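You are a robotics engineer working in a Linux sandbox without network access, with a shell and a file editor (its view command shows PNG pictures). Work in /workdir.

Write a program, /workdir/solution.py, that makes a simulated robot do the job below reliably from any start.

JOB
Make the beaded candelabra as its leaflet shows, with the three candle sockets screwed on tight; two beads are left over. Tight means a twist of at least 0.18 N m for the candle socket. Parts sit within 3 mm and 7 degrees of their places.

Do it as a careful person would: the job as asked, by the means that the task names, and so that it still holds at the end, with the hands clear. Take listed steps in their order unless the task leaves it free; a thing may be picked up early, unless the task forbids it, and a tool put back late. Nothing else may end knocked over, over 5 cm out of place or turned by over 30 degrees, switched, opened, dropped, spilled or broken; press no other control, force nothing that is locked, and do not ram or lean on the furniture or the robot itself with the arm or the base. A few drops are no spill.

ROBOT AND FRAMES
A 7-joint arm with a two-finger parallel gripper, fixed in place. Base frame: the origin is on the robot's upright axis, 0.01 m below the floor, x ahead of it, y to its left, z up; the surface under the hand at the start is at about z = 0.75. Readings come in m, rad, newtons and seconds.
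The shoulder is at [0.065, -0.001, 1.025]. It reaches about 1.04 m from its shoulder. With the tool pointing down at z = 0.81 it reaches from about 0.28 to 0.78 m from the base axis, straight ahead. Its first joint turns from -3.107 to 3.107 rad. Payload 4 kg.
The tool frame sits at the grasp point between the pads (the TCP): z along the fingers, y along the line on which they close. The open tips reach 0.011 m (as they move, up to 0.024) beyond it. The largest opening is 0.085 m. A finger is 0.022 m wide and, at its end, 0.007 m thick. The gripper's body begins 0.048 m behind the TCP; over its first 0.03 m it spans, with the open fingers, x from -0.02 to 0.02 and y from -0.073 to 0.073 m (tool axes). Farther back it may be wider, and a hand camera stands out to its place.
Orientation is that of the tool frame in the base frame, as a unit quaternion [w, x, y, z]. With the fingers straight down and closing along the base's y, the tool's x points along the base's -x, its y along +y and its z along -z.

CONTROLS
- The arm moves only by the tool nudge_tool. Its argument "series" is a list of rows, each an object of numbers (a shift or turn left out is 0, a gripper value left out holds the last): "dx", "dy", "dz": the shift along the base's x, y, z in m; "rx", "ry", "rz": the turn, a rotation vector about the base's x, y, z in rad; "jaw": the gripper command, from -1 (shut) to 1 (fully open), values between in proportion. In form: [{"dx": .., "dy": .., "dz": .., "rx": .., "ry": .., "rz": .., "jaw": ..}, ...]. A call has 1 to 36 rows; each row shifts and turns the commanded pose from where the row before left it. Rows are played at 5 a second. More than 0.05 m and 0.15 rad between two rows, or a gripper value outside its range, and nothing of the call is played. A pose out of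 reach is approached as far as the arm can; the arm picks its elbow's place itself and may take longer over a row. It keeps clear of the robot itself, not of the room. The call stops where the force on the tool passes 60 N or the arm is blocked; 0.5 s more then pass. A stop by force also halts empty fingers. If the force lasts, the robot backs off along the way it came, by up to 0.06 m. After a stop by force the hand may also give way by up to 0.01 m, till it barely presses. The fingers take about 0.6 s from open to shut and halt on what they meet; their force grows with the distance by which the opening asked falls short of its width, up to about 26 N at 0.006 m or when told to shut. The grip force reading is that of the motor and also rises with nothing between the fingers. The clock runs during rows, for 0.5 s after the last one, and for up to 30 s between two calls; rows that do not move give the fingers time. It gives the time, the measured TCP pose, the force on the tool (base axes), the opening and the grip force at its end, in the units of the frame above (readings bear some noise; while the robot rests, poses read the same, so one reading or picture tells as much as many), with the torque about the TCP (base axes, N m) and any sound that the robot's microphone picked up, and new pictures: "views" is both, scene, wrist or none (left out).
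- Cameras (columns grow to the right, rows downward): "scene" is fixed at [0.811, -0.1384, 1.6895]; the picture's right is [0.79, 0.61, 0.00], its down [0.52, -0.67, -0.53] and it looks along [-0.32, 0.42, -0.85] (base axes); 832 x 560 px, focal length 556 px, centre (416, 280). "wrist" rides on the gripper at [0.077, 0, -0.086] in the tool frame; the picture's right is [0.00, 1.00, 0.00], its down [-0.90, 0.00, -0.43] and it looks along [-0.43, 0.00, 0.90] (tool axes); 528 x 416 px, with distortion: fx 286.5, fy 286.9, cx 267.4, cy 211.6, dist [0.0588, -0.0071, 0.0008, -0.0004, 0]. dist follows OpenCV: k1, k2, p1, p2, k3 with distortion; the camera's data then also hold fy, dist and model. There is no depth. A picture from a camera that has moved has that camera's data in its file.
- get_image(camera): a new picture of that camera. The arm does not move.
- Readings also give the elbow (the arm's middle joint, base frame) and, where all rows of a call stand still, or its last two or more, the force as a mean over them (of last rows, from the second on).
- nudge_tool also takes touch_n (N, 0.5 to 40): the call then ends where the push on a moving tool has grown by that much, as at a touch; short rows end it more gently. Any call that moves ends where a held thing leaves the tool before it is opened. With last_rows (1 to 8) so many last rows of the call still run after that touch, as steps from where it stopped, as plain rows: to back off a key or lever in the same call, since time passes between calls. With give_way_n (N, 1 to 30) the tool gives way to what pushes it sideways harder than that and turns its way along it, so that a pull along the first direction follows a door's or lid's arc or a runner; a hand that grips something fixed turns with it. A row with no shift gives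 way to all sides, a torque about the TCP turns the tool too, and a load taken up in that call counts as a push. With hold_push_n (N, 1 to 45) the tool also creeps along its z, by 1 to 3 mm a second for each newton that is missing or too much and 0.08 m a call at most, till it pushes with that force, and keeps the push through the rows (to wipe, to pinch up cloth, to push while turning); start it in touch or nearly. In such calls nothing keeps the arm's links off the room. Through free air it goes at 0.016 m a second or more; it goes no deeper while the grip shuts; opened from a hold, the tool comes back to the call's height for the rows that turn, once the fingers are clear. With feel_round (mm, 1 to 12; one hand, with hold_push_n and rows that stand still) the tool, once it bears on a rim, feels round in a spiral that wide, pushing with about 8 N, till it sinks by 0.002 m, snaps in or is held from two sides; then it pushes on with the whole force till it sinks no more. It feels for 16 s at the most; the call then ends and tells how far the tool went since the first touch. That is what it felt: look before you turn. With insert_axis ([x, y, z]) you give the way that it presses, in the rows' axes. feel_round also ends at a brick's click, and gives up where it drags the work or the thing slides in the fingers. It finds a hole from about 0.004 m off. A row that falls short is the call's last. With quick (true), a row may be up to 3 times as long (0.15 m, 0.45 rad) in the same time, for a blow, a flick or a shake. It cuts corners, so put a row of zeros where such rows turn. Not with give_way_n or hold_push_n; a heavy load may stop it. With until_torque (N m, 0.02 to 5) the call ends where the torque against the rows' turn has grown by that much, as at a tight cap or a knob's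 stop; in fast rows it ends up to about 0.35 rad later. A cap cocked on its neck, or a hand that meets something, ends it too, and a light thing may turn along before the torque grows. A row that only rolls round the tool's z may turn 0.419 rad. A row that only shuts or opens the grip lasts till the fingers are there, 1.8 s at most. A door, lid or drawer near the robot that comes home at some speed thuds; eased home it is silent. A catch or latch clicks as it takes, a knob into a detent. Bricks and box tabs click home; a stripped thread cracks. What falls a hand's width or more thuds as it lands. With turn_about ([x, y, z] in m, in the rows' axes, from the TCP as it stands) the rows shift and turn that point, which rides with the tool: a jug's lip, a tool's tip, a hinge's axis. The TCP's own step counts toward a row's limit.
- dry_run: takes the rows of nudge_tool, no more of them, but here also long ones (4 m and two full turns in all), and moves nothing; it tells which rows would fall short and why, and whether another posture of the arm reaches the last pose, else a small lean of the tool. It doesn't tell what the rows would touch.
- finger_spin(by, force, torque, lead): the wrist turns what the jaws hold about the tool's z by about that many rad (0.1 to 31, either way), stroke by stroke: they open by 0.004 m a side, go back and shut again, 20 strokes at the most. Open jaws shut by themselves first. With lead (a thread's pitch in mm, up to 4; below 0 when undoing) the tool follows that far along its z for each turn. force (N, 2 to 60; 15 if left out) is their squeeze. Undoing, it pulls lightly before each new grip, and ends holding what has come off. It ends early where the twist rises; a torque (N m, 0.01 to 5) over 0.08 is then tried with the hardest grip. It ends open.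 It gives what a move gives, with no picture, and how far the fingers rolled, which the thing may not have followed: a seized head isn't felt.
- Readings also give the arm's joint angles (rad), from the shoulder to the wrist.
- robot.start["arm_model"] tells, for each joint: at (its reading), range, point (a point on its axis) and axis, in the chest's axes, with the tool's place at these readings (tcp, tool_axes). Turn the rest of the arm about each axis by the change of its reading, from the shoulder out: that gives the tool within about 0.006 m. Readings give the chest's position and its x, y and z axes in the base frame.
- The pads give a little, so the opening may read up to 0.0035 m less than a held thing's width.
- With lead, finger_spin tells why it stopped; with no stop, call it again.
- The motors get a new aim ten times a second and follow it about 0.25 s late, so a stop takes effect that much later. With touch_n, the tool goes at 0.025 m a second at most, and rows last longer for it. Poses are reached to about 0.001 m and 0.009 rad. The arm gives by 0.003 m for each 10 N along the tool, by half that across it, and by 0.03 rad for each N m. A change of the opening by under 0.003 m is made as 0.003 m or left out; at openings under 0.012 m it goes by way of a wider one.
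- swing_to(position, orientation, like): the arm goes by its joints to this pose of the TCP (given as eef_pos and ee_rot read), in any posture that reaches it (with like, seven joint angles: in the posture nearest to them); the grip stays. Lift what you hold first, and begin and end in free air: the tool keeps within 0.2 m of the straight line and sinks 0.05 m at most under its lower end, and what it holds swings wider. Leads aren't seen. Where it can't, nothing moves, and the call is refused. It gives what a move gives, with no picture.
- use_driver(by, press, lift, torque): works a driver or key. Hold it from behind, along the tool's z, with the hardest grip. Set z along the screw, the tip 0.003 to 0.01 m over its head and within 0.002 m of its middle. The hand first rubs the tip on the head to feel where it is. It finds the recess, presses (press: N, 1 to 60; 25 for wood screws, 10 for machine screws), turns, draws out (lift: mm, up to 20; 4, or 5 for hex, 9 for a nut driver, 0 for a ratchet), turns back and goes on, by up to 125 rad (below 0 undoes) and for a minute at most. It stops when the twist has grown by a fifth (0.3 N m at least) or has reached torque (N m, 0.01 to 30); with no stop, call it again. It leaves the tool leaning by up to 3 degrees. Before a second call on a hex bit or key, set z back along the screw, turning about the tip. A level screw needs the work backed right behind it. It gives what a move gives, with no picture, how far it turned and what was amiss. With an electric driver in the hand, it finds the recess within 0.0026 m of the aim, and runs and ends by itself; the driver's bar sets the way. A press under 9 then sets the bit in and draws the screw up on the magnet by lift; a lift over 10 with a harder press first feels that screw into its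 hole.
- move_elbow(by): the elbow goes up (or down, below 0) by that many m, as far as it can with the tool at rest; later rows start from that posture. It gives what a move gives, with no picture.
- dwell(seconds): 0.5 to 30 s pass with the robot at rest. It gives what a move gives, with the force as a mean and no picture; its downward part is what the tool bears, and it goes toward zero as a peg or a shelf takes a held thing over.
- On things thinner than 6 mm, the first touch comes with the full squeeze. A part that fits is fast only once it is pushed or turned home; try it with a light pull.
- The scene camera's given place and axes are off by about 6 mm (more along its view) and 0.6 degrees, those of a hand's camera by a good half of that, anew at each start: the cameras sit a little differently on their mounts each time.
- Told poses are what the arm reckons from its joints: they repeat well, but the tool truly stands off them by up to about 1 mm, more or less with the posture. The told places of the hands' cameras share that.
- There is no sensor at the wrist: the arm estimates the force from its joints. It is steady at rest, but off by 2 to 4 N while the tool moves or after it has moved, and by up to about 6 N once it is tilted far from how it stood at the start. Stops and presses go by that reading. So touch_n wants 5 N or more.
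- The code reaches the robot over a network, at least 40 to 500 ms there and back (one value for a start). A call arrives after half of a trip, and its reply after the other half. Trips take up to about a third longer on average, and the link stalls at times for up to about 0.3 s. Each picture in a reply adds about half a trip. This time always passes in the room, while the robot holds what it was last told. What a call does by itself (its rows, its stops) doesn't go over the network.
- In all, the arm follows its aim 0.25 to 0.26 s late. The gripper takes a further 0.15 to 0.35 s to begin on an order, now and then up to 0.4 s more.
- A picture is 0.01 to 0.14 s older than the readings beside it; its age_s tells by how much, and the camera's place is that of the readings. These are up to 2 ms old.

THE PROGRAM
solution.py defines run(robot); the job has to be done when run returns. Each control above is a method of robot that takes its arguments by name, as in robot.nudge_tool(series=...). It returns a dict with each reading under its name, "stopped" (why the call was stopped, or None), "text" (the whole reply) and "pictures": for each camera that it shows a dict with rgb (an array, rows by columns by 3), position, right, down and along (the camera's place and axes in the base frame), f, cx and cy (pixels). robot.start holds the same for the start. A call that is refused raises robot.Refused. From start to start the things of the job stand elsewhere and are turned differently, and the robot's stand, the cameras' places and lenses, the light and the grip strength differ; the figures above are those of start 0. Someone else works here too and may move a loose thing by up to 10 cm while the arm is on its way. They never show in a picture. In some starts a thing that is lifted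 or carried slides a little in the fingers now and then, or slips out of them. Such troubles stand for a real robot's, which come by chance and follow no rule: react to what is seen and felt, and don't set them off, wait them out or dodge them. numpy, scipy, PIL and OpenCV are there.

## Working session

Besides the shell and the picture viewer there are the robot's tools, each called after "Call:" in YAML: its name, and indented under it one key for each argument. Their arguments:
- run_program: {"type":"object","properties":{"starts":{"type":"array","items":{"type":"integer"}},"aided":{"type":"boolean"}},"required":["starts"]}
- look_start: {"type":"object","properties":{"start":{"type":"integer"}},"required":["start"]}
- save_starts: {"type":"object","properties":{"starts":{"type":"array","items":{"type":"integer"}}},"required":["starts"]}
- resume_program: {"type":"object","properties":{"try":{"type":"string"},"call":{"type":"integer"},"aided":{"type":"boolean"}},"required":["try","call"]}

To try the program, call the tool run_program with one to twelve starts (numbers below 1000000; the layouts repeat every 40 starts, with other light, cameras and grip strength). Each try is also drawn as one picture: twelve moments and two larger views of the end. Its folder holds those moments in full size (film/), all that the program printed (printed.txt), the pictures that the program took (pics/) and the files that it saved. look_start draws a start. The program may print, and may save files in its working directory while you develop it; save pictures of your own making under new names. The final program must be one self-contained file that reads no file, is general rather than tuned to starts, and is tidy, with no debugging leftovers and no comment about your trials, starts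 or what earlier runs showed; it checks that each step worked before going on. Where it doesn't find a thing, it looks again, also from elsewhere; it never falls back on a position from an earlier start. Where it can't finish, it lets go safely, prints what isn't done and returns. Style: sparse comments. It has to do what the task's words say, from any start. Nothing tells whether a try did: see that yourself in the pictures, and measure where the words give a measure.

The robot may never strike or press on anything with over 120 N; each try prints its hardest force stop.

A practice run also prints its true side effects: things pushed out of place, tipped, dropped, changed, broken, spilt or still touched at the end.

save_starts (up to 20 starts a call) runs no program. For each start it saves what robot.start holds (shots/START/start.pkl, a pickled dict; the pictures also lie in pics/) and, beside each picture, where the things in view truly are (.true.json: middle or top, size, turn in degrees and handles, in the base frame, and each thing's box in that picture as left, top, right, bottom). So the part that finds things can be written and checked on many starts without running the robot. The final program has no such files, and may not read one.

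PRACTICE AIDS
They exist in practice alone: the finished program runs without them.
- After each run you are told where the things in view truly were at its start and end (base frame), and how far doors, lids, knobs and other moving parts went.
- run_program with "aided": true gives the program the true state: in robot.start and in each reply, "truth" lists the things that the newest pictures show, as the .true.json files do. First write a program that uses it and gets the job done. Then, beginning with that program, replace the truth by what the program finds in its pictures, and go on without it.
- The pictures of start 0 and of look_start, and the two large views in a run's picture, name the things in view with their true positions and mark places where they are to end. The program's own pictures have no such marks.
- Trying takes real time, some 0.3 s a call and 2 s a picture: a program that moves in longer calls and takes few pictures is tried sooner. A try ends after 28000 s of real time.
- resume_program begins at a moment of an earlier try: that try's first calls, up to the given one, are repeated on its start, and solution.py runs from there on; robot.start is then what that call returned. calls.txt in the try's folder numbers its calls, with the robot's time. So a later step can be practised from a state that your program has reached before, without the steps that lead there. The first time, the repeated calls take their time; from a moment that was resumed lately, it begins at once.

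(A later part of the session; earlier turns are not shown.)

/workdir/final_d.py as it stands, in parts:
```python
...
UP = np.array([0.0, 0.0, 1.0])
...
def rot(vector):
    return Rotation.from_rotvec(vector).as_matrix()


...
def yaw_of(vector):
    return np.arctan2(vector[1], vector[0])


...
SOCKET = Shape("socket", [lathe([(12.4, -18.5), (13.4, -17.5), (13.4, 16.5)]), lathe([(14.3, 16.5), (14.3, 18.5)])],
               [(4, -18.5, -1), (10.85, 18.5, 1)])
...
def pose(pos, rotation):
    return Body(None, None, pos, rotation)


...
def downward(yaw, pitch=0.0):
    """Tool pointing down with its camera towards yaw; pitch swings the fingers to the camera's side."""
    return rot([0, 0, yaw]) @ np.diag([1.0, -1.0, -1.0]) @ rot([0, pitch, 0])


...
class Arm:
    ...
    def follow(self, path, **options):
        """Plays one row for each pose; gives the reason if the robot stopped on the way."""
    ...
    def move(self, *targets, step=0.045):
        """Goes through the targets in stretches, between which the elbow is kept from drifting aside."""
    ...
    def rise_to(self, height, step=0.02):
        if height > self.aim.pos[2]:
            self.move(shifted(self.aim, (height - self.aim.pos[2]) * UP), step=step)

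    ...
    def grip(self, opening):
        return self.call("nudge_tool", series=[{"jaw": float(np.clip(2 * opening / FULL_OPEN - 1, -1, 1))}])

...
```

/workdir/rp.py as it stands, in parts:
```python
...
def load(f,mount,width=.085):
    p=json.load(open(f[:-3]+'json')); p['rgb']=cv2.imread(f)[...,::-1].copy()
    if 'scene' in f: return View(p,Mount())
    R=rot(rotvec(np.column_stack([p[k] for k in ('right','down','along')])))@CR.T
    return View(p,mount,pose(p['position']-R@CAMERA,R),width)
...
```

```bash
cd /workdir && sed -n 1,26p src/p7_job.py; sed -n 366,428p src/p7_job.py; grep -n "def spin" -A22 src/p*.py | cut -d- -f3- ; cat exp5.py; grep -n "finge" runs/040_start5140/printed.txt | cut -c1-330 | head -40
```

```text
# ---------------------------------------------------------------- the job

TABLE_HEIGHT, THREAD_PITCH, SEATED, ATTEMPTS = 0.75, 1.25, 0.003, 8
PALM, ROD_GRIP = 0.043, 0.015

# twists in N m: the socket is down, it is as tight as asked, it needs no more
SNUG, TIGHT, FIRM = 0.15, 0.18, 0.4

# the wrist's roll in rad at the two ends of a stroke, clear of its limits
WOUND, UNWOUND = 1.4, -2.6

# offsets in mm, in the tool's x and y, at which a bore is tried on its rod
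SEARCH = [(0, 0), (1.1, 0), (-1.1, 0), (0, 1.1), (0, -1.1), (2.2, 0), (-2.2, 0)]

# tool poses over the mat: x, y, z, yaw and pitch; the first three face the leaflet
TOUR = [(-0.24, 0.0, 0.3, -0.35, 0.7), (0.0, 0.0, 0.3, 0.0, 0.7), (0.24, 0.0, 0.3, 0.25, 0.7),
        (0.34, 0.0, 0.26, -1.2, 0.65), (0.35, -0.07, 0.28, -1.3, 0.2), (0.24, -0.17, 0.25, -2.7, 0.0),
        (0.12, 0.06, 0.29, 0.2, 0.2), (-0.17, -0.07, 0.28, -1.3, 0.2), (-0.25, 0.06, 0.23, -0.4, 0.0),
        (-0.42, -0.01, 0.23, 1.2, 0.0), (-0.32, -0.1, 0.27, 2.5, 0.0), (0.17, -0.01, 0.26, 1.1, 0.0)]


class Impossible(Exception):
    pass


class Job:
        self.held = None

    def wind_back(self, height):
        """Opens the hand and turns it back round the socket, ready for a stroke."""
        arm = self.arm
        place = np.r_[arm.aim.pos[:2], height]
        self.open_to(2 * SOCKET.radius + 0.012)
        arm.move(*[pose(place, downward(yaw_of(place - arm.shoulder) + roll))
                   for roll in np.linspace(arm.roll, WOUND, 4)[1:]])

    def tighten(self):
        """Turns the socket on in small steps with the hardest grip; gives the most twist that it withstood."""
        arm, height = self.arm, self.arm.aim.pos[2]
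        self.wind_back(self.space.base.world(SEATS[self.done].pos)[2] + ROD_GRIP)
        idle = np.mean([arm.twist() for _ in range(22)][-10:])
        arm.grip(0)
        twists, most = [], 0
        while len(twists) < 60 and most < FIRM and not arm.reply["stopped"]:
            twists.append(arm.twist() - idle)
            most = max(most, sum(twists[-10:]) / 10)
        arm.grip(2 * SOCKET.radius + 0.011)
        arm.rise_to(height)
        return most

    def screw_on(self, rod):
        """Runs the socket down its thread and tightens it, several times over if the fingers slip on it."""
        arm, self.held, twists = self.arm, None, []
        self.doubtful.discard(rod)
        for _ in range(16):
            if arm.spin(by=max(arm.roll - UNWOUND, 0.1), lead=THREAD_PITCH, torque=SNUG):
                twists.append(self.tighten())
                note("twists", np.array(twists))
                if twists[-1] >= FIRM or (len(twists) > 2 and min(twists[-2:]) > TIGHT):
                    return
            else:
                self.wind_back(arm.aim.pos[2])
        self.doubtful.add(rod)

    def mount_next(self):
        (rod, colour, shape), space = STEPS[self.done], self.space
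        gap = None
        if self.attempt or not self.done:
            gap = self.survey()
            self.bring_forward()
        if gap is None:
            self.fetch((colour, shape))
            self.carry(self.over_rod(rod, 0.03), self.over_rod(rod, 0.015))
            self.check_aim(rod)
            self.enter(rod)
            gap = (self.arm.tool.world(self.held.pos) - space.base.world(SEATS[self.done].pos))[2]
        elif shape is SOCKET or gap > SEATED:
            self.take_on_rod(rod, gap)
        else:
            return
        space.threaded = SEATS[:self.done + 1]
        if shape is SOCKET:
            self.screw_on(rod)
        else:
            self.slide_on(rod, shape, gap)
        self.arm.rise_to(self.rod_tip(rod)[2] + 0.08)
        self.check_seat()

    def restore_spares(self):
src/p4_arm.py:176:    def spin(self, **options):
        stopped = self.call("finger_spin", **options)
        self.aim = self.tool
        return stopped

    def twist(self):
        """Turns a small step clockwise; gives the torque against the turn."""
        self.follow([pose(self.aim.pos, rot(-0.03 * UP) @ self.aim.rot)])
        return self.reply["ft_torque"][2]

    def view(self):
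        self.call("nudge_tool", series=[{"dx": 0.0}], views="wrist")
        return View(self.reply["pictures"]["wrist"], self.mount, self.tool, self.width)


main=run
def stress(robot):
    job=Job(robot); job.locate_mat(); job.survey(); sp=job.space
    Space.blocker=lambda s,p:None
    for k in (('gold',SOCKET),('gold',PAN),('cream',BALL)):
        p=min((p for p in sp.loose if p.kind==k),key=lambda p:sp.base.distance(p.pos))
        try: job.make_room(p)
        except Trouble as e: print('STRESS',e)
        job.free_hand(); job.survey()
        q=min((q for q in sp.loose if q.kind==k),key=lambda q:norm(q.pos-p.pos)); print('STRESS moved',q,q.pos-p.pos,q.axis)
    job.stand_clear()
def run(r):
    robot=Spy(r)
    try: (stress if tuple(r.start['eef_pos']) in SPECIAL else main)(robot)
    except Exception as e:
        import traceback; print(traceback.format_exc())
    finally: robot.save()
578:Trying again: the gold socket has slid in the fingers
658:Trying again: the gold socket has slid in the fingers
745:  #579 finge 0 {'by': 1.989, 'lead': 1.25, 'torque': 0.15} t=1077.3 p=[0.5657, -0.0649, 0.9008] F=[1.7, 3.4, -1.6] w=0.0408  {'fingers rolled': 1.99, 'strokes': 2} real=36.0
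749:  #583 finge 0 {'by': 3.829, 'lead': 1.25, 'torque': 0.15} t=1095.3 p=[0.5658, -0.0651, 0.9001] F=[-0.2, 1.8, 0.1] w=0.0413  {'fingers rolled': 3.822, 'strokes': 2} real=46.8
753:  #587 finge 0 {'by': 3.829, 'lead': 1.25, 'torque': 0.15} t=1112.9 p=[0.565, -0.0653, 0.8996] F=[0.7, 1.2, -1.2] w=0.0413  {'fingers rolled': 3.822, 'strokes': 2} real=47.8
757:  #591 finge 0 {'by': 3.827, 'lead': 1.25, 'torque': 0.15} t=1130.6 p=[0.5661, -0.065, 0.8984] F=[-3.1, 0.5, 0.4] w=0.0408  {'fingers rolled': 3.822, 'strokes': 2} real=53.6
761:  #595 finge 0 {'by': 3.8200000000000003, 'lead': 1.25, 'torque': 0.15} t=1148.1 p=[0.5655, -0.0654, 0.8978] F=[-0.6, 1.6, -0.7] w=0.0396  {'fingers rolled': 3.822, 'strokes': 2} real=53.0
765:  #599 finge 0 {'by': 3.825, 'lead': 1.25, 'torque': 0.15} t=1165.7 p=[0.5661, -0.0648, 0.8971] F=[-1.5, 0.7, -0.5] w=0.0392  {'fingers rolled': 3.822, 'strokes': 2} real=52.8
769:  #603 finge 0 {'by': 3.822, 'lead': 1.25, 'torque': 0.15} t=1183.2 p=[0.5656, -0.0648, 0.8968] F=[-0.1, 2.3, -1.2] w=0.0396  {'fingers rolled': 3.822, 'strokes': 2} real=57.4
773:  #607 finge 0 {'by': 3.8230000000000004, 'lead': 1.25, 'torque': 0.15} t=1202.4 p=[0.5657, -0.065, 0.8966] F=[-0.6, 2.5, -1.7] w=0.0408 the twist at the wrist rose to the torque asked for {'fingers rolled': 0.209, 'strokes': 2} real=47.6
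1015:  #811 finge 0 {'by': 2.137, 'lead': 1.25, 'torque': 0.15} t=1534.8 p=[0.549, -0.2346, 0.8991] F=[-0.5, 3.1, -2.0] w=0.0408  {'fingers rolled': 2.129, 'strokes': 2} real=31.6
1020:  #816 finge 0 {'by': 3.871, 'lead': 1.25, 'torque': 0.15} t=1553.8 p=[0.5486, -0.2342, 0.8982] F=[-0.3, 1.1, 1.8] w=0.0408  {'fingers rolled': 3.875, 'strokes': 2} real=44.1
1024:  #820 finge 0 {'by': 3.8760000000000003, 'lead': 1.25, 'torque': 0.15} t=1571.3 p=[0.549, -0.2344, 0.8974] F=[1.0, 1.2, -0.1] w=0.0408  {'fingers rolled': 3.875, 'strokes': 2} real=41.0
1028:  #824 finge 0 {'by': 3.879, 'lead': 1.25, 'torque': 0.15} t=1588.9 p=[0.5492, -0.2342, 0.8964] F=[-0.3, 3.0, -2.1] w=0.0404  {'fingers rolled': 3.875, 'strokes': 2} real=43.3
1032:  #828 finge 0 {'by': 3.872, 'lead': 1.25, 'torque': 0.15} t=1606.6 p=[0.5483, -0.2346, 0.8961] F=[0.4, 2.1, 0.4] w=0.0392  {'fingers rolled': 3.875, 'strokes': 2} real=45.1
1036:  #832 finge 0 {'by': 3.8689999999999998, 'lead': 1.25, 'torque': 0.15} t=1624.2 p=[0.5486, -0.2344, 0.8948] F=[1.0, 4.3, -1.2] w=0.0392  {'fingers rolled': 3.875, 'strokes': 2} real=42.4
1040:  #836 finge 0 {'by': 3.872, 'lead': 1.25, 'torque': 0.15} t=1649.7 p=[0.5487, -0.2347, 0.8949] F=[1.6, 2.8, -1.4] w=0.0396 the twist at the wrist rose to the torque asked for {'fingers rolled': 3.246, 'strokes': 3} real=72.4
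1199:  #967 finge 0 {'by': 2.059, 'lead': 1.25, 'torque': 0.15} t=1857.7 p=[0.5574, -0.1492, 0.9463] F=[1.2, 3.2, 0.0] w=0.0408  {'fingers rolled': 2.059, 'strokes': 2} real=35.7
1203:  #971 finge 0 {'by': 3.8529999999999998, 'lead': 1.25, 'torque': 0.15} t=1875.5 p=[0.5566, -0.1502, 0.9454] F=[0.8, 1.1, 0.1] w=0.0413  {'fingers rolled': 3.857, 'strokes': 2} real=50.2
1207:  #975 finge 0 {'by': 3.865, 'lead': 1.25, 'torque': 0.15} t=1893.1 p=[0.5582, -0.1495, 0.9449] F=[-0.2, 3.2, 0.9] w=0.0408  {'fingers rolled': 3.857, 'strokes': 2} real=53.3
1211:  #979 finge 0 {'by': 3.867, 'lead': 1.25, 'torque': 0.15} t=1911.0 p=[0.5565, -0.1502, 0.9448] F=[0.7, 3.8, -0.6] w=0.0404  {'fingers rolled': 3.875, 'strokes': 2} real=52.3
1215:  #983 finge 0 {'by': 3.874, 'lead': 1.25, 'torque': 0.15} t=1928.8 p=[0.5579, -0.1495, 0.9437] F=[0.5, 2.3, -0.2] w=0.0392  {'fingers rolled': 3.875, 'strokes': 2} real=49.3
1219:  #987 finge 0 {'by': 3.878, 'lead': 1.25, 'torque': 0.15} t=1947.0 p=[0.5566, -0.1501, 0.9431] F=[-0.3, 2.9, -2.5] w=0.0392  {'fingers rolled': 3.875, 'strokes': 2} real=45.7
1223:  #991 finge 0 {'by': 3.867, 'lead': 1.25, 'torque': 0.15} t=1972.3 p=[0.5574, -0.1498, 0.9424] F=[1.3, 2.9, -0.6] w=0.04 the twist at the wrist rose to the torque asked for {'fingers rolled': 3.229, 'strokes': 3} real=81.4
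```

```bash
cd /workdir && sed -n 360,400p runs/041_start6209/calls.txt | tr '\n' ';'; echo; sed -n 476,490p runs/041_start6209/calls.txt | tr '\n' ';'; echo; sed -n 564,660p runs/041_start6209/calls.txt | tr '\n' ';' | sed 's/ s nudge_tool//g'
```

```text
360 669.6 s nudge_tool;361 670.4 s nudge_tool;362 671.5 s nudge_tool;363 674.0 s nudge_tool;364 681.9 s finger_spin;365 685.0 s nudge_tool;366 688.0 s nudge_tool;367 689.6 s nudge_tool;368 691.3 s move_elbow;369 701.5 s finger_spin;370 704.5 s nudge_tool;371 707.6 s nudge_tool;372 709.0 s nudge_tool;373 710.2 s move_elbow;374 720.5 s finger_spin;375 723.5 s nudge_tool;376 726.5 s nudge_tool;377 728.0 s nudge_tool;378 729.2 s move_elbow;379 739.4 s finger_spin;380 742.4 s nudge_tool;381 745.4 s nudge_tool;382 746.8 s nudge_tool;383 748.0 s move_elbow;384 758.2 s finger_spin;385 761.3 s nudge_tool;386 764.3 s nudge_tool;387 765.7 s nudge_tool;388 766.9 s move_elbow;389 777.1 s finger_spin;390 780.3 s nudge_tool;391 783.3 s nudge_tool;392 784.7 s nudge_tool;393 786.0 s move_elbow;394 803.7 s finger_spin;395 807.0 s nudge_tool;396 809.1 s nudge_tool;397 809.9 s nudge_tool;398 810.7 s nudge_tool;399 811.5 s nudge_tool;400 812.3 s nudge_tool;
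476 873.9 s nudge_tool;477 874.7 s nudge_tool;478 875.5 s nudge_tool;479 876.3 s nudge_tool;480 877.5 s nudge_tool;481 878.3 s nudge_tool;482 890.0 s finger_spin;483 893.0 s nudge_tool;484 894.8 s nudge_tool;485 895.6 s nudge_tool;486 896.5 s nudge_tool;487 897.4 s nudge_tool;488 898.2 s nudge_tool;489 899.0 s nudge_tool;490 899.8 s nudge_tool;
564 960.5;565 961.3;566 962.1;567 962.9;568 964.1;569 964.9;570 976.6 s finger_spin;571 979.6;572 981.4;573 982.3;574 983.1;575 983.9;576 984.7;577 985.5;578 986.3;579 987.1;580 987.9;581 988.7;582 989.5;583 990.3;584 991.1;585 991.9;586 992.7;587 993.5;588 994.3;589 995.1;590 995.9;591 996.7;592 997.5;593 998.3;594 999.1;595 1001.0;596 1001.8;597 1002.6;598 1003.4;599 1004.2;600 1005.0;601 1005.8;602 1006.6;603 1007.4;604 1008.2;605 1009.0;606 1009.8;607 1010.6;608 1011.4;609 1012.2;610 1013.0;611 1013.8;612 1014.6;613 1015.4;614 1016.2;615 1017.0;616 1017.8;617 1018.6;618 1019.4;619 1020.2;620 1021.0;621 1021.8;622 1022.6;623 1023.4;624 1024.2;625 1025.0;626 1025.8;627 1026.6;628 1027.5;629 1028.3;630 1029.1;631 1029.9;632 1030.7;633 1031.5;634 1032.3;635 1033.2;636 1034.0;637 1034.8;638 1035.5;639 1036.4;640 1037.2;641 1038.0;642 1038.8;643 1039.6;644 1040.4;645 1041.2;646 1042.0;647 1042.8;648 1043.6;649 1044.4;650 1045.2;651 1046.0;652 1046.8;653 1047.6;654 1048.4;655 1049.2;656 1050.4;657 1051.2;658 1052.4;659 1053.8;660 1056.9;
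```

```bash
cd /workdir && sed -n 1,200p src/p4_arm.py; cat mk.py; sed -n 420,462p runs/041_start6475/calls.txt | tr '\n' ';' | sed 's/ s nudge_tool//g'; echo; grep finger_spin -B1 runs/041_start6475/calls.txt | tr '\n' ';' | sed 's/ s nudge_tool//g; s/--;//g; s/ s finger_spin/F/g'
```

```text
# ---------------------------------------------------------------- the arm

FULL_OPEN = 0.085
STRETCH = [0.6] * 6 + [1.5]
SHORT = "the arm fell short"


class Trouble(Exception):
    pass


def downward(yaw, pitch=0.0):
    """Tool pointing down with its camera towards yaw; pitch swings the fingers to the camera's side."""
    return rot([0, 0, yaw]) @ np.diag([1.0, -1.0, -1.0]) @ rot([0, pitch, 0])


def stride(start, end, step):
    return max(norm(end.pos - start.pos) / step, norm(rotvec(end.rot @ start.rot.T)) / 0.149)


def between(start, end, count):
    turn = rotvec(end.rot @ start.rot.T)
    return [pose(start.pos + i / count * (end.pos - start.pos), rot(i / count * turn) @ start.rot)
            for i in range(1, count + 1)]


def paced(poses, step):
    """Evenly spaced poses along the way through these, one for each row of a move."""
    fine = poses[:1]
    for tool in poses[1:]:
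        fine += between(fine[-1], tool, int(20 * stride(fine[-1], tool, step)) + 1)
    covered = np.cumsum([0] + [stride(a, b, step) for a, b in zip(fine, fine[1:])])
    marks = np.linspace(0, covered[-1], int(covered[-1] / 0.95) + 2)[1:-1]
    return [fine[i] for i in np.searchsorted(covered, marks)] + poses[-1:]


class Arm:
    def __init__(self, robot):
        self.robot, self.mount, self.area = robot, Mount(), None
        model = robot.start["arm_model"]
        joints = np.array(model["point"])
        self.shoulder = np.r_[joints[0, :2], joints[1, 2]] + robot.start["chest position"]
        self.upper, self.fore = norm(joints[3] - joints[1]), norm(joints[5] - joints[3])
        self.hand = norm(model["tcp"] - joints[5])
        self.take(robot.start)
        self.aim, self.adrift = self.tool, False

    def take(self, reply):
        self.reply, self.width, self.roll = reply, reply["grip_width"], reply["joint angles"][6]
        self.tool = pose(reply["eef_pos"], Rotation.from_quat(np.roll(reply["ee_rot"], -1)).as_matrix())
        return reply["stopped"]

    def call(self, control, **options):
        try:
            return self.take(getattr(self.robot, control)(**options))
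        except self.robot.Refused as refusal:
            raise Trouble(str(refusal)) from None

    def joints(self, tool, near=0.0):
        """Elbow-up joint angles for a pose, with the forearm's twist near the given one."""
        wrist = tool.pos - self.hand * tool.axis - self.shoulder
        a, b = self.upper, self.fore
        span = np.clip(norm(wrist), a - b + 1e-6, a + b - 1e-6)
        out = heading(yaw_of(wrist))
        shoulder = angle(wrist, UP) - np.arccos((a * a + span * span - b * b) / (2 * a * span))
        elbow = np.arccos((span * span - a * a - b * b) / (2 * a * b))
        forearm = np.sin(shoulder + elbow) * out + np.cos(shoulder + elbow) * UP
        level, hinge = np.cross(UP, out), unit(np.cross(forearm, tool.axis))
        bend = angle(forearm, tool.axis)
        if (rot(-near * forearm) @ level) @ hinge < 0:
            hinge, bend = -hinge, -bend
        twist = -np.arctan2(np.cross(level, hinge) @ forearm, level @ hinge)
        roll = np.arctan2(hinge @ tool.rot[:, 0], -hinge @ tool.rot[:, 1])
        return np.array([yaw_of(wrist), shoulder, 0.0, elbow, twist, bend, roll])

    def tool_at(self, joints):
        side, shoulder, _, elbow, twist, bend, roll = joints
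        upper = rot(side * UP) @ rot([0, shoulder, 0])
        fore = upper @ rot([0, elbow, 0])
        hand = fore @ rot(-twist * UP) @ rot([0, bend, 0]) @ rot((np.pi - roll) * UP)
        return pose(self.shoulder + (self.upper * upper + self.fore * fore + self.hand * hand) @ UP, hand)

    def strain(self, tool, easy=True):
        """How far a pose lies beyond the arm's range, about in rad; easy keeps the wrist bent downward."""
        _, shoulder, _, elbow, twist, bend, roll = self.joints(tool)
        out = self.upper * np.sin(shoulder) + self.fore * np.sin(shoulder + elbow)
        outside = self.area.plan_distance(tool.world([0 * UP, -self.hand * UP])).max() if self.area else 0
        return max(0, 3 * (0.19 - out), 10 * outside, 0.37 - elbow, elbow - 2.35, abs(bend) - 1.92, abs(roll) - 2.7,
                   easy * (abs(twist) - 1.35), easy * (0.3 - bend))

    def reaches(self, tool):
        return self.strain(tool) == 0

    def sweep(self, start, end, count):
        """Poses from start to end with all joints turning evenly, so that they stay in range."""
        first, last = self.joints(start, self.reply["joint angles"][4]), self.joints(end)
        first[6] = self.roll + wrap(first[6] - self.roll)
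        return [start] + [self.tool_at(joints) for joints in np.linspace(first, last, count)[1:-1]] + [end]

    def follow(self, path, **options):
        """Plays one row for each pose; gives the reason if the robot stopped on the way."""
        start = self.aim
        rows = [dict(zip(("dx", "dy", "dz", "rx", "ry", "rz"),
                         np.r_[b.pos - a.pos, rotvec(b.rot @ a.rot.T)].round(7).tolist()))
                for a, b in zip([start] + path, path)]
        stopped = self.call("nudge_tool", series=rows, **options)
        self.aim = path[-1]
        short = not stopped and ("out of reach" in self.reply["text"] or stride(self.tool, self.aim, 0.02) > 0.5)
        if stopped and "on the row's line" in stopped:
            way = unit(self.aim.pos - start.pos)
            self.aim = shifted(self.aim, way * ((self.tool.pos - self.aim.pos) @ way))
        elif stopped or short or self.adrift:
            self.aim = self.tool
        self.adrift = short
        return SHORT if short else stopped

    def move(self, *targets, step=0.045):
        """Goes through the targets in stretches, between which the elbow is kept from drifting aside."""
        path, setbacks = list(targets), 0
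        while self.aim is not targets[-1]:
            path = paced([self.aim, *(path or targets[-1:])], step)
            turned = np.abs([self.joints(tool) for tool in path[:34]] - self.joints(self.aim)) / STRETCH
            stretch = path[:np.searchsorted(np.maximum.accumulate(turned.max(1)), 1) + 2]
            stopped = self.follow(stretch)
            if stopped and "robot's body" in self.reply["text"]:
                stopped = self.swing(self.aim) or SHORT
            setbacks += stopped is SHORT
            if stopped and (stopped is not SHORT or setbacks > 3):
                raise Trouble(stopped)
            path = path[np.argmin([stride(self.aim, tool, step) for tool in stretch]) + 1:]
            self.raise_elbow()

    def feel(self, target, step, touch=6):
        """Moves straight on until the target or a touch; tells whether it touched."""
        count = min(int(stride(self.aim, target, step)) + 1, 36)
        stopped = self.follow(between(self.aim, target, count), touch_n=touch)
        if stopped and "force" not in stopped:
            raise Trouble(stopped)
        return bool(stopped)

    def rise_to(self, height, step=0.02):
        if height > self.aim.pos[2]:
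            self.move(shifted(self.aim, (height - self.aim.pos[2]) * UP), step=step)

    def corrected(self, target):
        """The aim that makes up for most of the arm's present sag."""
        turn = rot(0.6 * rotvec(self.aim.rot @ self.tool.rot.T))
        return pose(target.pos + 0.8 * (self.aim.pos - self.tool.pos), turn @ target.rot)

    def raise_elbow(self):
        top = self.shoulder[2] + self.upper * np.cos(self.joints(self.tool)[1])
        if self.reply["elbow"][2] < top - 0.009:
            stopped = self.call("move_elbow", by=0.2)
            if stopped:
                self.aim = self.tool
                raise Trouble(stopped)

    def swing(self, tool):
        """Goes by the joints to a pose, in the usual posture."""
        stopped = self.call("swing_to", position=tool.pos.tolist(), like=self.joints(tool).tolist(),
                            orientation=np.roll(Rotation.from_matrix(tool.rot).as_quat(), 1).tolist())
        self.aim, self.adrift = self.tool if stopped else tool, False
        return stopped

    def unwind(self, height):
        """Goes back to the usual posture, at this height, where the arm has left it."""
        if np.abs(self.joints(self.aim) - self.reply["joint angles"])[:6].max() > 1.2:
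            with suppress(Trouble):
                self.rise_to(height)
                self.swing(pose(self.aim.pos, downward(yaw_of(self.aim.pos - self.shoulder))))

    def grip(self, opening):
        return self.call("nudge_tool", series=[{"jaw": float(np.clip(2 * opening / FULL_OPEN - 1, -1, 1))}])

    def spin(self, **options):
        stopped = self.call("finger_spin", **options)
        self.aim = self.tool
        return stopped

    def twist(self):
        """Turns a small step clockwise; gives the torque against the turn."""
        self.follow([pose(self.aim.pos, rot(-0.03 * UP) @ self.aim.rot)])
        return self.reply["ft_torque"][2]

    def view(self):
        self.call("nudge_tool", series=[{"dx": 0.0}], views="wrist")
        return View(self.reply["pictures"]["wrist"], self.mount, self.tool, self.width)


import sys,pickle,glob
keys=[tuple(pickle.load(open(f'shots/{s}/start.pkl','rb'))['eef_pos']) for s in sys.argv[3:]]
src=''.join(open(f).read() for f in sorted(glob.glob('src/p*.py'))+['dbg0.py','dbg1.py',sys.argv[2]])+f'\nSPECIAL={keys}\n'
for f in ('solution.py',f'sol{sys.argv[1]}.py'): open(f,'w').write(src)
import solution
420 870.3;421 871.3;422 876.6;423 877.6;424 878.9;425 881.6;426 891.0 s finger_spin;427 894.2;428 897.4;429 899.0;430 900.2 s move_elbow;431 910.5 s finger_spin;432 913.7;433 916.9;434 918.3 s move_elbow;435 919.6;436 929.9 s finger_spin;437 933.1;438 936.4;439 937.8 s move_elbow;440 939.2;441 949.5 s finger_spin;442 952.7;443 955.9;444 957.3 s move_elbow;445 958.7;446 969.2 s finger_spin;447 972.4;448 975.8;449 977.2 s move_elbow;450 978.6;451 989.0 s finger_spin;452 992.1;453 995.5;454 996.9 s move_elbow;455 998.3;456 1015.6 s finger_spin;457 1019.0;458 1020.2;459 1021.5 s move_elbow;460 1022.5;461 1023.5;462 1024.4;
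425 881.6;426 891.0F;430 900.2 s move_elbow;431 910.5F;435 919.6;436 929.9F;440 939.2;441 949.5F;445 958.7;446 969.2F;450 978.6;451 989.0F;455 998.3;456 1015.6F;544 1105.3;545 1116.9F;632 1205.2;633 1217.3F;720 1306.2;721 1320.0F;808 1408.9;809 1421.2F;988 1690.2;989 1698.2F;993 1707.7 s move_elbow;994 1718.1F;998 1727.4 s move_elbow;999 1737.8F;1003 1747.1 s move_elbow;1004 1758.1F;1008 1767.5 s move_elbow;1009 1778.0F;1013 1787.4 s move_elbow;1014 1798.1F;1018 1807.4 s move_elbow;1019 1825.6F;1106 1914.9;1107 1926.8F;1283 2203.0;1284 2212.5F;1288 2221.8 s move_elbow;1289 2232.1F;1293 2241.1 s move_elbow;1294 2251.4F;1298 2260.5 s move_elbow;1299 2271.3F;1303 2280.4 s move_elbow;1304 2290.7F;1308 2299.8 s move_elbow;1309 2310.1F;1313 2319.3 s move_elbow;1314 2336.9F;1402 2426.1;1403 2438.2F;1490 2527.7;1491 2539.5F;
```

```bash
cd /workdir && grep -h "^twists" runs/0[34]*/printed.txt | cut -c1-80 | awk '{printf "%s | ", $0}' | sed 's/twists //g'; echo; grep -l "twists" runs/0*/printed.txt | tr '\n' ' '
```

```text
[0.379] | [0.379 0.254] | [0.379 0.254 0.177] | [0.379 0.254 0.177 0.311] | [0.379 0.254 0.177 0.311 0.298] | [0.293] | [0.293 0.252] | [0.293 0.252 0.285] | [0.335] | [0.335 0.328] | [0.335 0.328 0.238] | [0.384] | [0.384 0.342] | [0.384 0.342 0.302] | [0.356] | [0.356 0.344] | [0.356 0.344 0.403] | [0.42] | [0.335] | [0.335 0.367] | [0.335 0.367 0.302] | [0.298] | [0.298 0.238] | [0.298 0.238 0.294] | [0.289] | [0.289 0.368] | [0.289 0.368 0.341] | [0.249] | [0.249 0.253] | [0.249 0.253 0.282] | [0.399] | [0.399 0.401] | [0.178] | [0.178 0.182] | [0.178 0.182 0.358] | [0.41] | [0.434] | [0.417] | [0.413] | [0.412] | [0.407] | [0.404] | [0.42] | [0.435] | [0.407] | [0.38] | [0.38  0.407] | [0.406] | 
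runs/027_start12/printed.txt runs/027_start18/printed.txt runs/027_start19/printed.txt runs/027_start28/printed.txt runs/027_start35/printed.txt runs/027_start36/printed.txt runs/027_start38/printed.txt runs/027_start39/printed.txt runs/028_start19/printed.txt runs/029_start16/printed.txt runs/029_start2/printed.txt runs/029_start28/printed.txt runs/029_start29/printed.txt runs/029_start32/printed.txt runs/029_start35/printed.txt runs/033_start3176/printed.txt runs/033_start3260/printed.txt runs/036_start4029/printed.txt runs/036_start4070/printed.txt runs/036_start4111/printed.txt runs/036_start4152/printed.txt runs/040_start5140/printed.txt runs/040_start5426/printed.txt 
```

```bash
cd /workdir && export OMP_NUM_THREADS=1 OPENBLAS_NUM_THREADS=1 && cat > mkprobe.py <<'EOF'
import pickle,sys,numpy as np
s=pickle.load(open('shots/35/start.pkl','rb'))
am={k:(np.array(v).tolist()) for k,v in s['arm_model'].items()}
src=open('final_d.py').read()+f'''
AM={am}
CH={list(map(float,s["chest position"]))}
PL={sys.argv[1]}
def run(robot):
    robot.start.setdefault("arm_model",AM); robot.start.setdefault("chest position",CH)
    arm=Arm(robot)
    def step(d):
        arm.follow([pose(arm.aim.pos, rot(d*UP) @ arm.aim.rot)]); return arm.reply["ft_torque"][2]
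    f=lambda v:' '.join('%d'%round(100*x) for x in v)
    arm.grip(2*SOCKET.radius+0.012)
    for p in PL:
        p=np.array(p)+0.015*UP
        R=downward(yaw_of(p-arm.shoulder)-1.2)
        arm.rise_to(1.02)
        arm.move(pose(np.r_[p[:2],1.02],R)); arm.move(pose(p,R),step=0.01)
        idle=[step(0.015) for _ in range(24)]
        print('socket',p,'roll',arm.roll,'\\n idle',f(idle))
        arm.grip(0); print(' F',arm.reply['force'],arm.reply['gripper_force'],arm.width)
        print(' undo',f([np.mean(idle[-12:])-step(0.015) for _ in range(50)]))
        arm.grip(2*SOCKET.radius+0.012)
        print(' idle after',f([np.mean(idle[-12:])-step(0.015) for _ in range(12)]))
        arm.rise_to(1.02)
'''
open('solution.py','w').write(src)
EOF
python mkprobe.py "[[0.474,0.299,0.874],[0.356,0.4215,0.874],[0.415,0.360,0.923]]" && python -c "import solution" && tail -2 runs/041_start6475/calls.txt
```

```text
1580 2642.0 s nudge_tool
1581 2643.2 s nudge_tool
```

Call:
resume_program:
  try: "041_start6475"
  call: 1581

```text
start 6475: the program ran to its end; ended at 2928 s after 275 calls; force stops 0; side effects: none; picture: runs/042_start6475/film.png
truly, at the start (base frame, m): teal saucer bead middle [0.176, 0.594, 0.75], turned -45.0 degrees; pink ball bead middle [0.338, 0.541, 0.758], turned -45.0 degrees; cream barrel bead middle [0.095, 0.497, 0.761], turned -67.0 degrees; drip pan middle [0.615, 0.281, 0.748], turned -50.0 degrees; purple barrel bead middle [0.122, 0.541, 0.761], turned -45.0 degrees; cream saucer bead middle [0.118, 0.432, 0.75], turned -45.0 degrees; teal ball bead middle [0.285, 0.593, 0.758], turned -45.0 degrees; pink saucer bead middle [0.23, 0.542, 0.75], turned -45.0 degrees; cream ball bead middle [0.298, 0.513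, 0.758], turned -132.0 degrees; drip pan middle [0.499, -0.011, 0.748], turned 26.0 degrees; teal saucer bead middle [0.174, 0.484, 0.75], turned -45.0 degrees; pink ball bead middle [0.231, 0.648, 0.758], turned -45.0 degrees; cream barrel bead middle [0.192, 0.388, 0.761], turned -38.0 degrees; drip pan middle [0.556, 0.194, 0.748], turned -27.0 degrees; candle socket middle [0.46, 0.077, 0.756], turned -44.0 degrees; candle socket middle [0.321, 0.231, 0.756], turned -4.0 degrees
truly, at the end (base frame, m): teal saucer bead middle [0.474, 0.301, 0.772], turned -179.0 degrees; pink ball bead middle [0.356, 0.422, 0.797], turned 42.0 degrees; cream barrel bead middle [0.475, 0.3, 0.832], turned -98.0 degrees; drip pan middle [0.415, 0.361, 0.906], turned 61.0 degrees; purple barrel bead middle [0.415, 0.362, 0.783], turned 30.0 degrees; cream saucer bead middle [0.415, 0.362, 0.81], turned 15.0 degrees; teal ball bead middle [0.416, 0.361, 0.835], turned 23.0 degrees; pink saucer bead middle [0.416, 0.361, 0.859], turned 22.0 degrees; cream ball bead middle [0.415, 0.361, 0.884], turned -169.0 degrees; drip pan middle [0.356, 0.422, 0.857], turned 166.0 degrees; teal saucer bead middle [0.356, 0.422, 0.772], turned -90.0 degrees; pink ball bead middle [0.475, 0.301, 0.797], turned -180.0 degrees; cream barrel bead middle [0.356, 0.422, 0.832], turned 28.0 degrees; drip pan middle [0.475, 0.3, 0.857], turned 6.0 degrees; candle socket middle [0.475, 0.3, 0.874], turned -139.0 degrees; candle socket middle [0.356, 0.422, 0.874], turned 100.0 degrees
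socket [0.474 0.299 0.889] roll -0.675 
 idle 19 13 13 7 3 8 8 10 9 7 7 2 -3 4 9 14 27 21 14 12 11 18 19 26
 F [-1.1, -1.2, 2.0] 24.0 0.0272
 undo 6 10 10 10 11 0 5 6 2 1 5 6 5 5 0 -2 -2 0 -1 7 4 5 1 20 9 8 5 13 7 17 16 25 28 24 27 26 28 22 29 22 24 26 21 18 18 23 12 3 9 23
 idle after 4 9 15 12 17 13 19 12 19 21 23 18
socket [0.356  0.4215 0.889 ] roll -0.768 
 idle 17 10 13 3 5 7 1 3 -2 -3 6 8 3 -5 -8 0 12 19 19 17 13 19 21 22
 F [1.7, 0.0, 0.0] 23.8 0.0272
 undo 6 -4 3 0 10 15 13 11 7 17 13 14 13 18 18 17 18 18 16 16 5 20 20 26 25 22 27 19 15 19 21 14 11 18 16 9 14 17 35 36 43 37 38 41 30 30 17 16 14 6
 idle after -7 -19 -27 -20 -23 -16 -18 -15 -2 -9 -6 -10
socket [0.415 0.36  0.938] roll -0.78 
 idle 8 8 8 16 14 19 17 12 17 20 20 17 17 10 26 21 19 14 10 14 9 14 10 21
 F [2.4, 0.4, -1.4] 24.1 0.0272
 undo 16 25 23 23 18 19 16 -1 5 8 8 4 15 21 23 24 21 20 11 10 11 12 14 15 13 16 15 18 19 24 21 15 23 20 15 22 18 27 24 26 25 31 40 37 41 47 52 47 50 42
 idle after 3 -2 -4 0 7 9 15 18 14 6 3 5
```

```bash
cd /workdir && export OMP_NUM_THREADS=1 OPENBLAS_NUM_THREADS=1 && cp final_d.py solution.py && cat dbg0.py | head -60; ls runs/036_start4029 runs/033_start3176; for d in runs/033* runs/036*; do echo $d $(grep -h "^twists" $d/printed.txt | sed 's/twists //' | tr '\n' ' '); done
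```

```text
import time, pickle
np.set_printoptions(suppress=True, precision=3, linewidth=200, legacy="1.25")
class Spy:
    def __init__(s, robot):
        s.r = robot; s.start = robot.start; s.Refused = robot.Refused; s.log = [('start', {}, robot.start)]; s.n = 0; s.t0 = time.time()
    def __getattr__(s, name):
        def f(**k):
            t = time.time(); s.n += 1
            try: l = getattr(s.r, name)(**k)
            except s.Refused as e:
                s.log.append((name, k, str(e))); print(f'  #{s.n} {name} REFUSED {e}'); raise
            s.log.append((name, k, l))
            skip = ('stopped', 'text', 't', 'eef_pos', 'ee_rot', 'force', 'ft_torque', 'grip_width', 'gripper_force', 'joint angles', 'elbow', 'chest position', 'chest axes', 'truth', 'pictures', "joints allow a turn about the tool's z of", 'mean force', 'taken')
            ex = {a: b for a, b in l.items() if a not in skip and not a.startswith('stopped')}
            o = {a: b for a, b in k.items() if a not in ('series', 'position', 'orientation', 'like')}
            print(f"  #{s.n} {name[:5]} {len(k.get('series', ()))} {o or ''} t={l.get('t')} p={l.get('eef_pos')} F={l.get('force')} w={l.get('grip_width')} {(l['stopped'] or '')[:s.cut]} {ex or ''} real={time.time() - t:.1f}")
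            return l
        return f
    cut = 70
    def save(s):
        pickle.dump(s.log, open('log.pkl', 'wb')); print('real time', round(time.time() - s.t0)); print(' ' * 3000)
runs/033_start3176:
calls.txt
film
film.png
log.pkl
pics
printed.txt
solution.py

runs/036_start4029:
calls.txt
film
film.png
log.pkl
pics
printed.txt
solution.py
runs/033_start3176 [0.379] [0.379 0.254] [0.379 0.254 0.177] [0.379 0.254 0.177 0.311] [0.379 0.254 0.177 0.311 0.298] [0.293] [0.293 0.252] [0.293 0.252 0.285] [0.335] [0.335 0.328] [0.335 0.328 0.238]
runs/033_start3260 [0.384] [0.384 0.342] [0.384 0.342 0.302] [0.356] [0.356 0.344] [0.356 0.344 0.403] [0.42]
runs/036_start4029 [0.335] [0.335 0.367] [0.335 0.367 0.302] [0.298] [0.298 0.238] [0.298 0.238 0.294] [0.289] [0.289 0.368] [0.289 0.368 0.341]
runs/036_start4070 [0.249] [0.249 0.253] [0.249 0.253 0.282] [0.399] [0.399 0.401] [0.178] [0.178 0.182] [0.178 0.182 0.358]
runs/036_start4111 [0.41] [0.434] [0.417]
runs/036_start4152 [0.413] [0.412] [0.407]
```

```bash
cd /workdir && export OMP_NUM_THREADS=1 OPENBLAS_NUM_THREADS=1 && cat > t40.py <<'EOF'
import pickle,glob,numpy as np,cv2
rows=[]
for d in ['runs/033_start3176','runs/033_start3260','runs/036_start4029','runs/036_start4070','runs/036_start4111','runs/040_start5426']:
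    L=pickle.load(open(d+'/log.pkl','rb'))
    tw=lambda e:e[0]=='nudge_tool' and len(e[1]['series'])==1 and abs(e[1]['series'][0].get('rz',0)+0.03)<1e-3
    segs=[];cur=[]
    for e in L[1:]:
        if tw(e): cur.append(e[2])
        else:
            if len(cur)>3: segs.append(cur)
            cur=[]
    idle=[[r['ft_torque'][2] for r in s] for s in segs if s[0]['grip_width']>0.035]
    load=[[r['ft_torque'][2] for r in s] for s in segs if s[0]['grip_width']<0.035]
    gf=np.mean([s[0]['gripper_force'] for s in segs if s[0]['grip_width']<0.035])
    i0=np.mean([np.mean(i[8:]) for i in idle])
    full=np.array([l for l in load if len(l)==60])
    print(d,'grip',round(gf,1),'idle',round(i0,3),'+-',round(np.std([np.mean(i[8:]) for i in idle])/len(idle)**.5,3),'n',len(load),[len(l) for l in load])
    if len(full): print('   mean by tens',(full.reshape(len(full),6,10).mean((0,2))-i0).round(2))
    im=np.full((260,900,3),255,np.uint8)
    Y=lambda v:int(210-v*350)
    for v,c in((0,(0,0,0)),(0.18,(0,0,255)),(0.4,(0,160,0))): cv2.line(im,(0,Y(v)),(900,Y(v)),c,1)
    for k,(i,l) in enumerate(zip(idle,load)):
        pts=np.array([(10+10*n,Y(v-i0)) for n,v in enumerate(i+l)],np.int32)
        cv2.polylines(im,[pts],False,tuple(int(x) for x in np.random.RandomState(k).randint(60,220,3)),1)
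    cv2.putText(im,d,(5,15),0,0.5,(0,0,0)); rows.append(im)
    del L
cv2.imwrite('v/a.png',np.vstack([np.hstack(rows[i:i+2]) for i in (0,2,4)]))
EOF
python t40.py
```

```text
runs/033_start3176 grip 19.7 idle -0.131 +- 0.012 n 11 [60, 60, 60, 60, 60, 60, 60, 60, 60, 60, 60]
   mean by tens [0.2  0.2  0.17 0.17 0.16 0.17]
runs/033_start3260 grip 23.8 idle 0.153 +- 0.004 n 7 [60, 60, 60, 60, 60, 30, 34]
   mean by tens [0.22 0.24 0.26 0.28 0.22 0.29]
runs/036_start4029 grip 25.8 idle -0.029 +- 0.013 n 9 [60, 60, 60, 60, 60, 60, 60, 60, 60]
   mean by tens [0.21 0.22 0.24 0.22 0.21 0.23]
runs/036_start4070 grip 20.8 idle 0.139 +- 0.017 n 8 [60, 60, 60, 60, 30, 60, 60, 60]
   mean by tens [0.2  0.21 0.2  0.18 0.2  0.2 ]
runs/036_start4111 grip 41.7 idle 0.015 +- 0.013 n 3 [10, 24, 15]
runs/040_start5426 grip 31.8 idle 0.122 +- 0.026 n 4 [26, 60, 13, 24]
   mean by tens [0.42 0.43 0.28 0.34 0.21 0.24]
```

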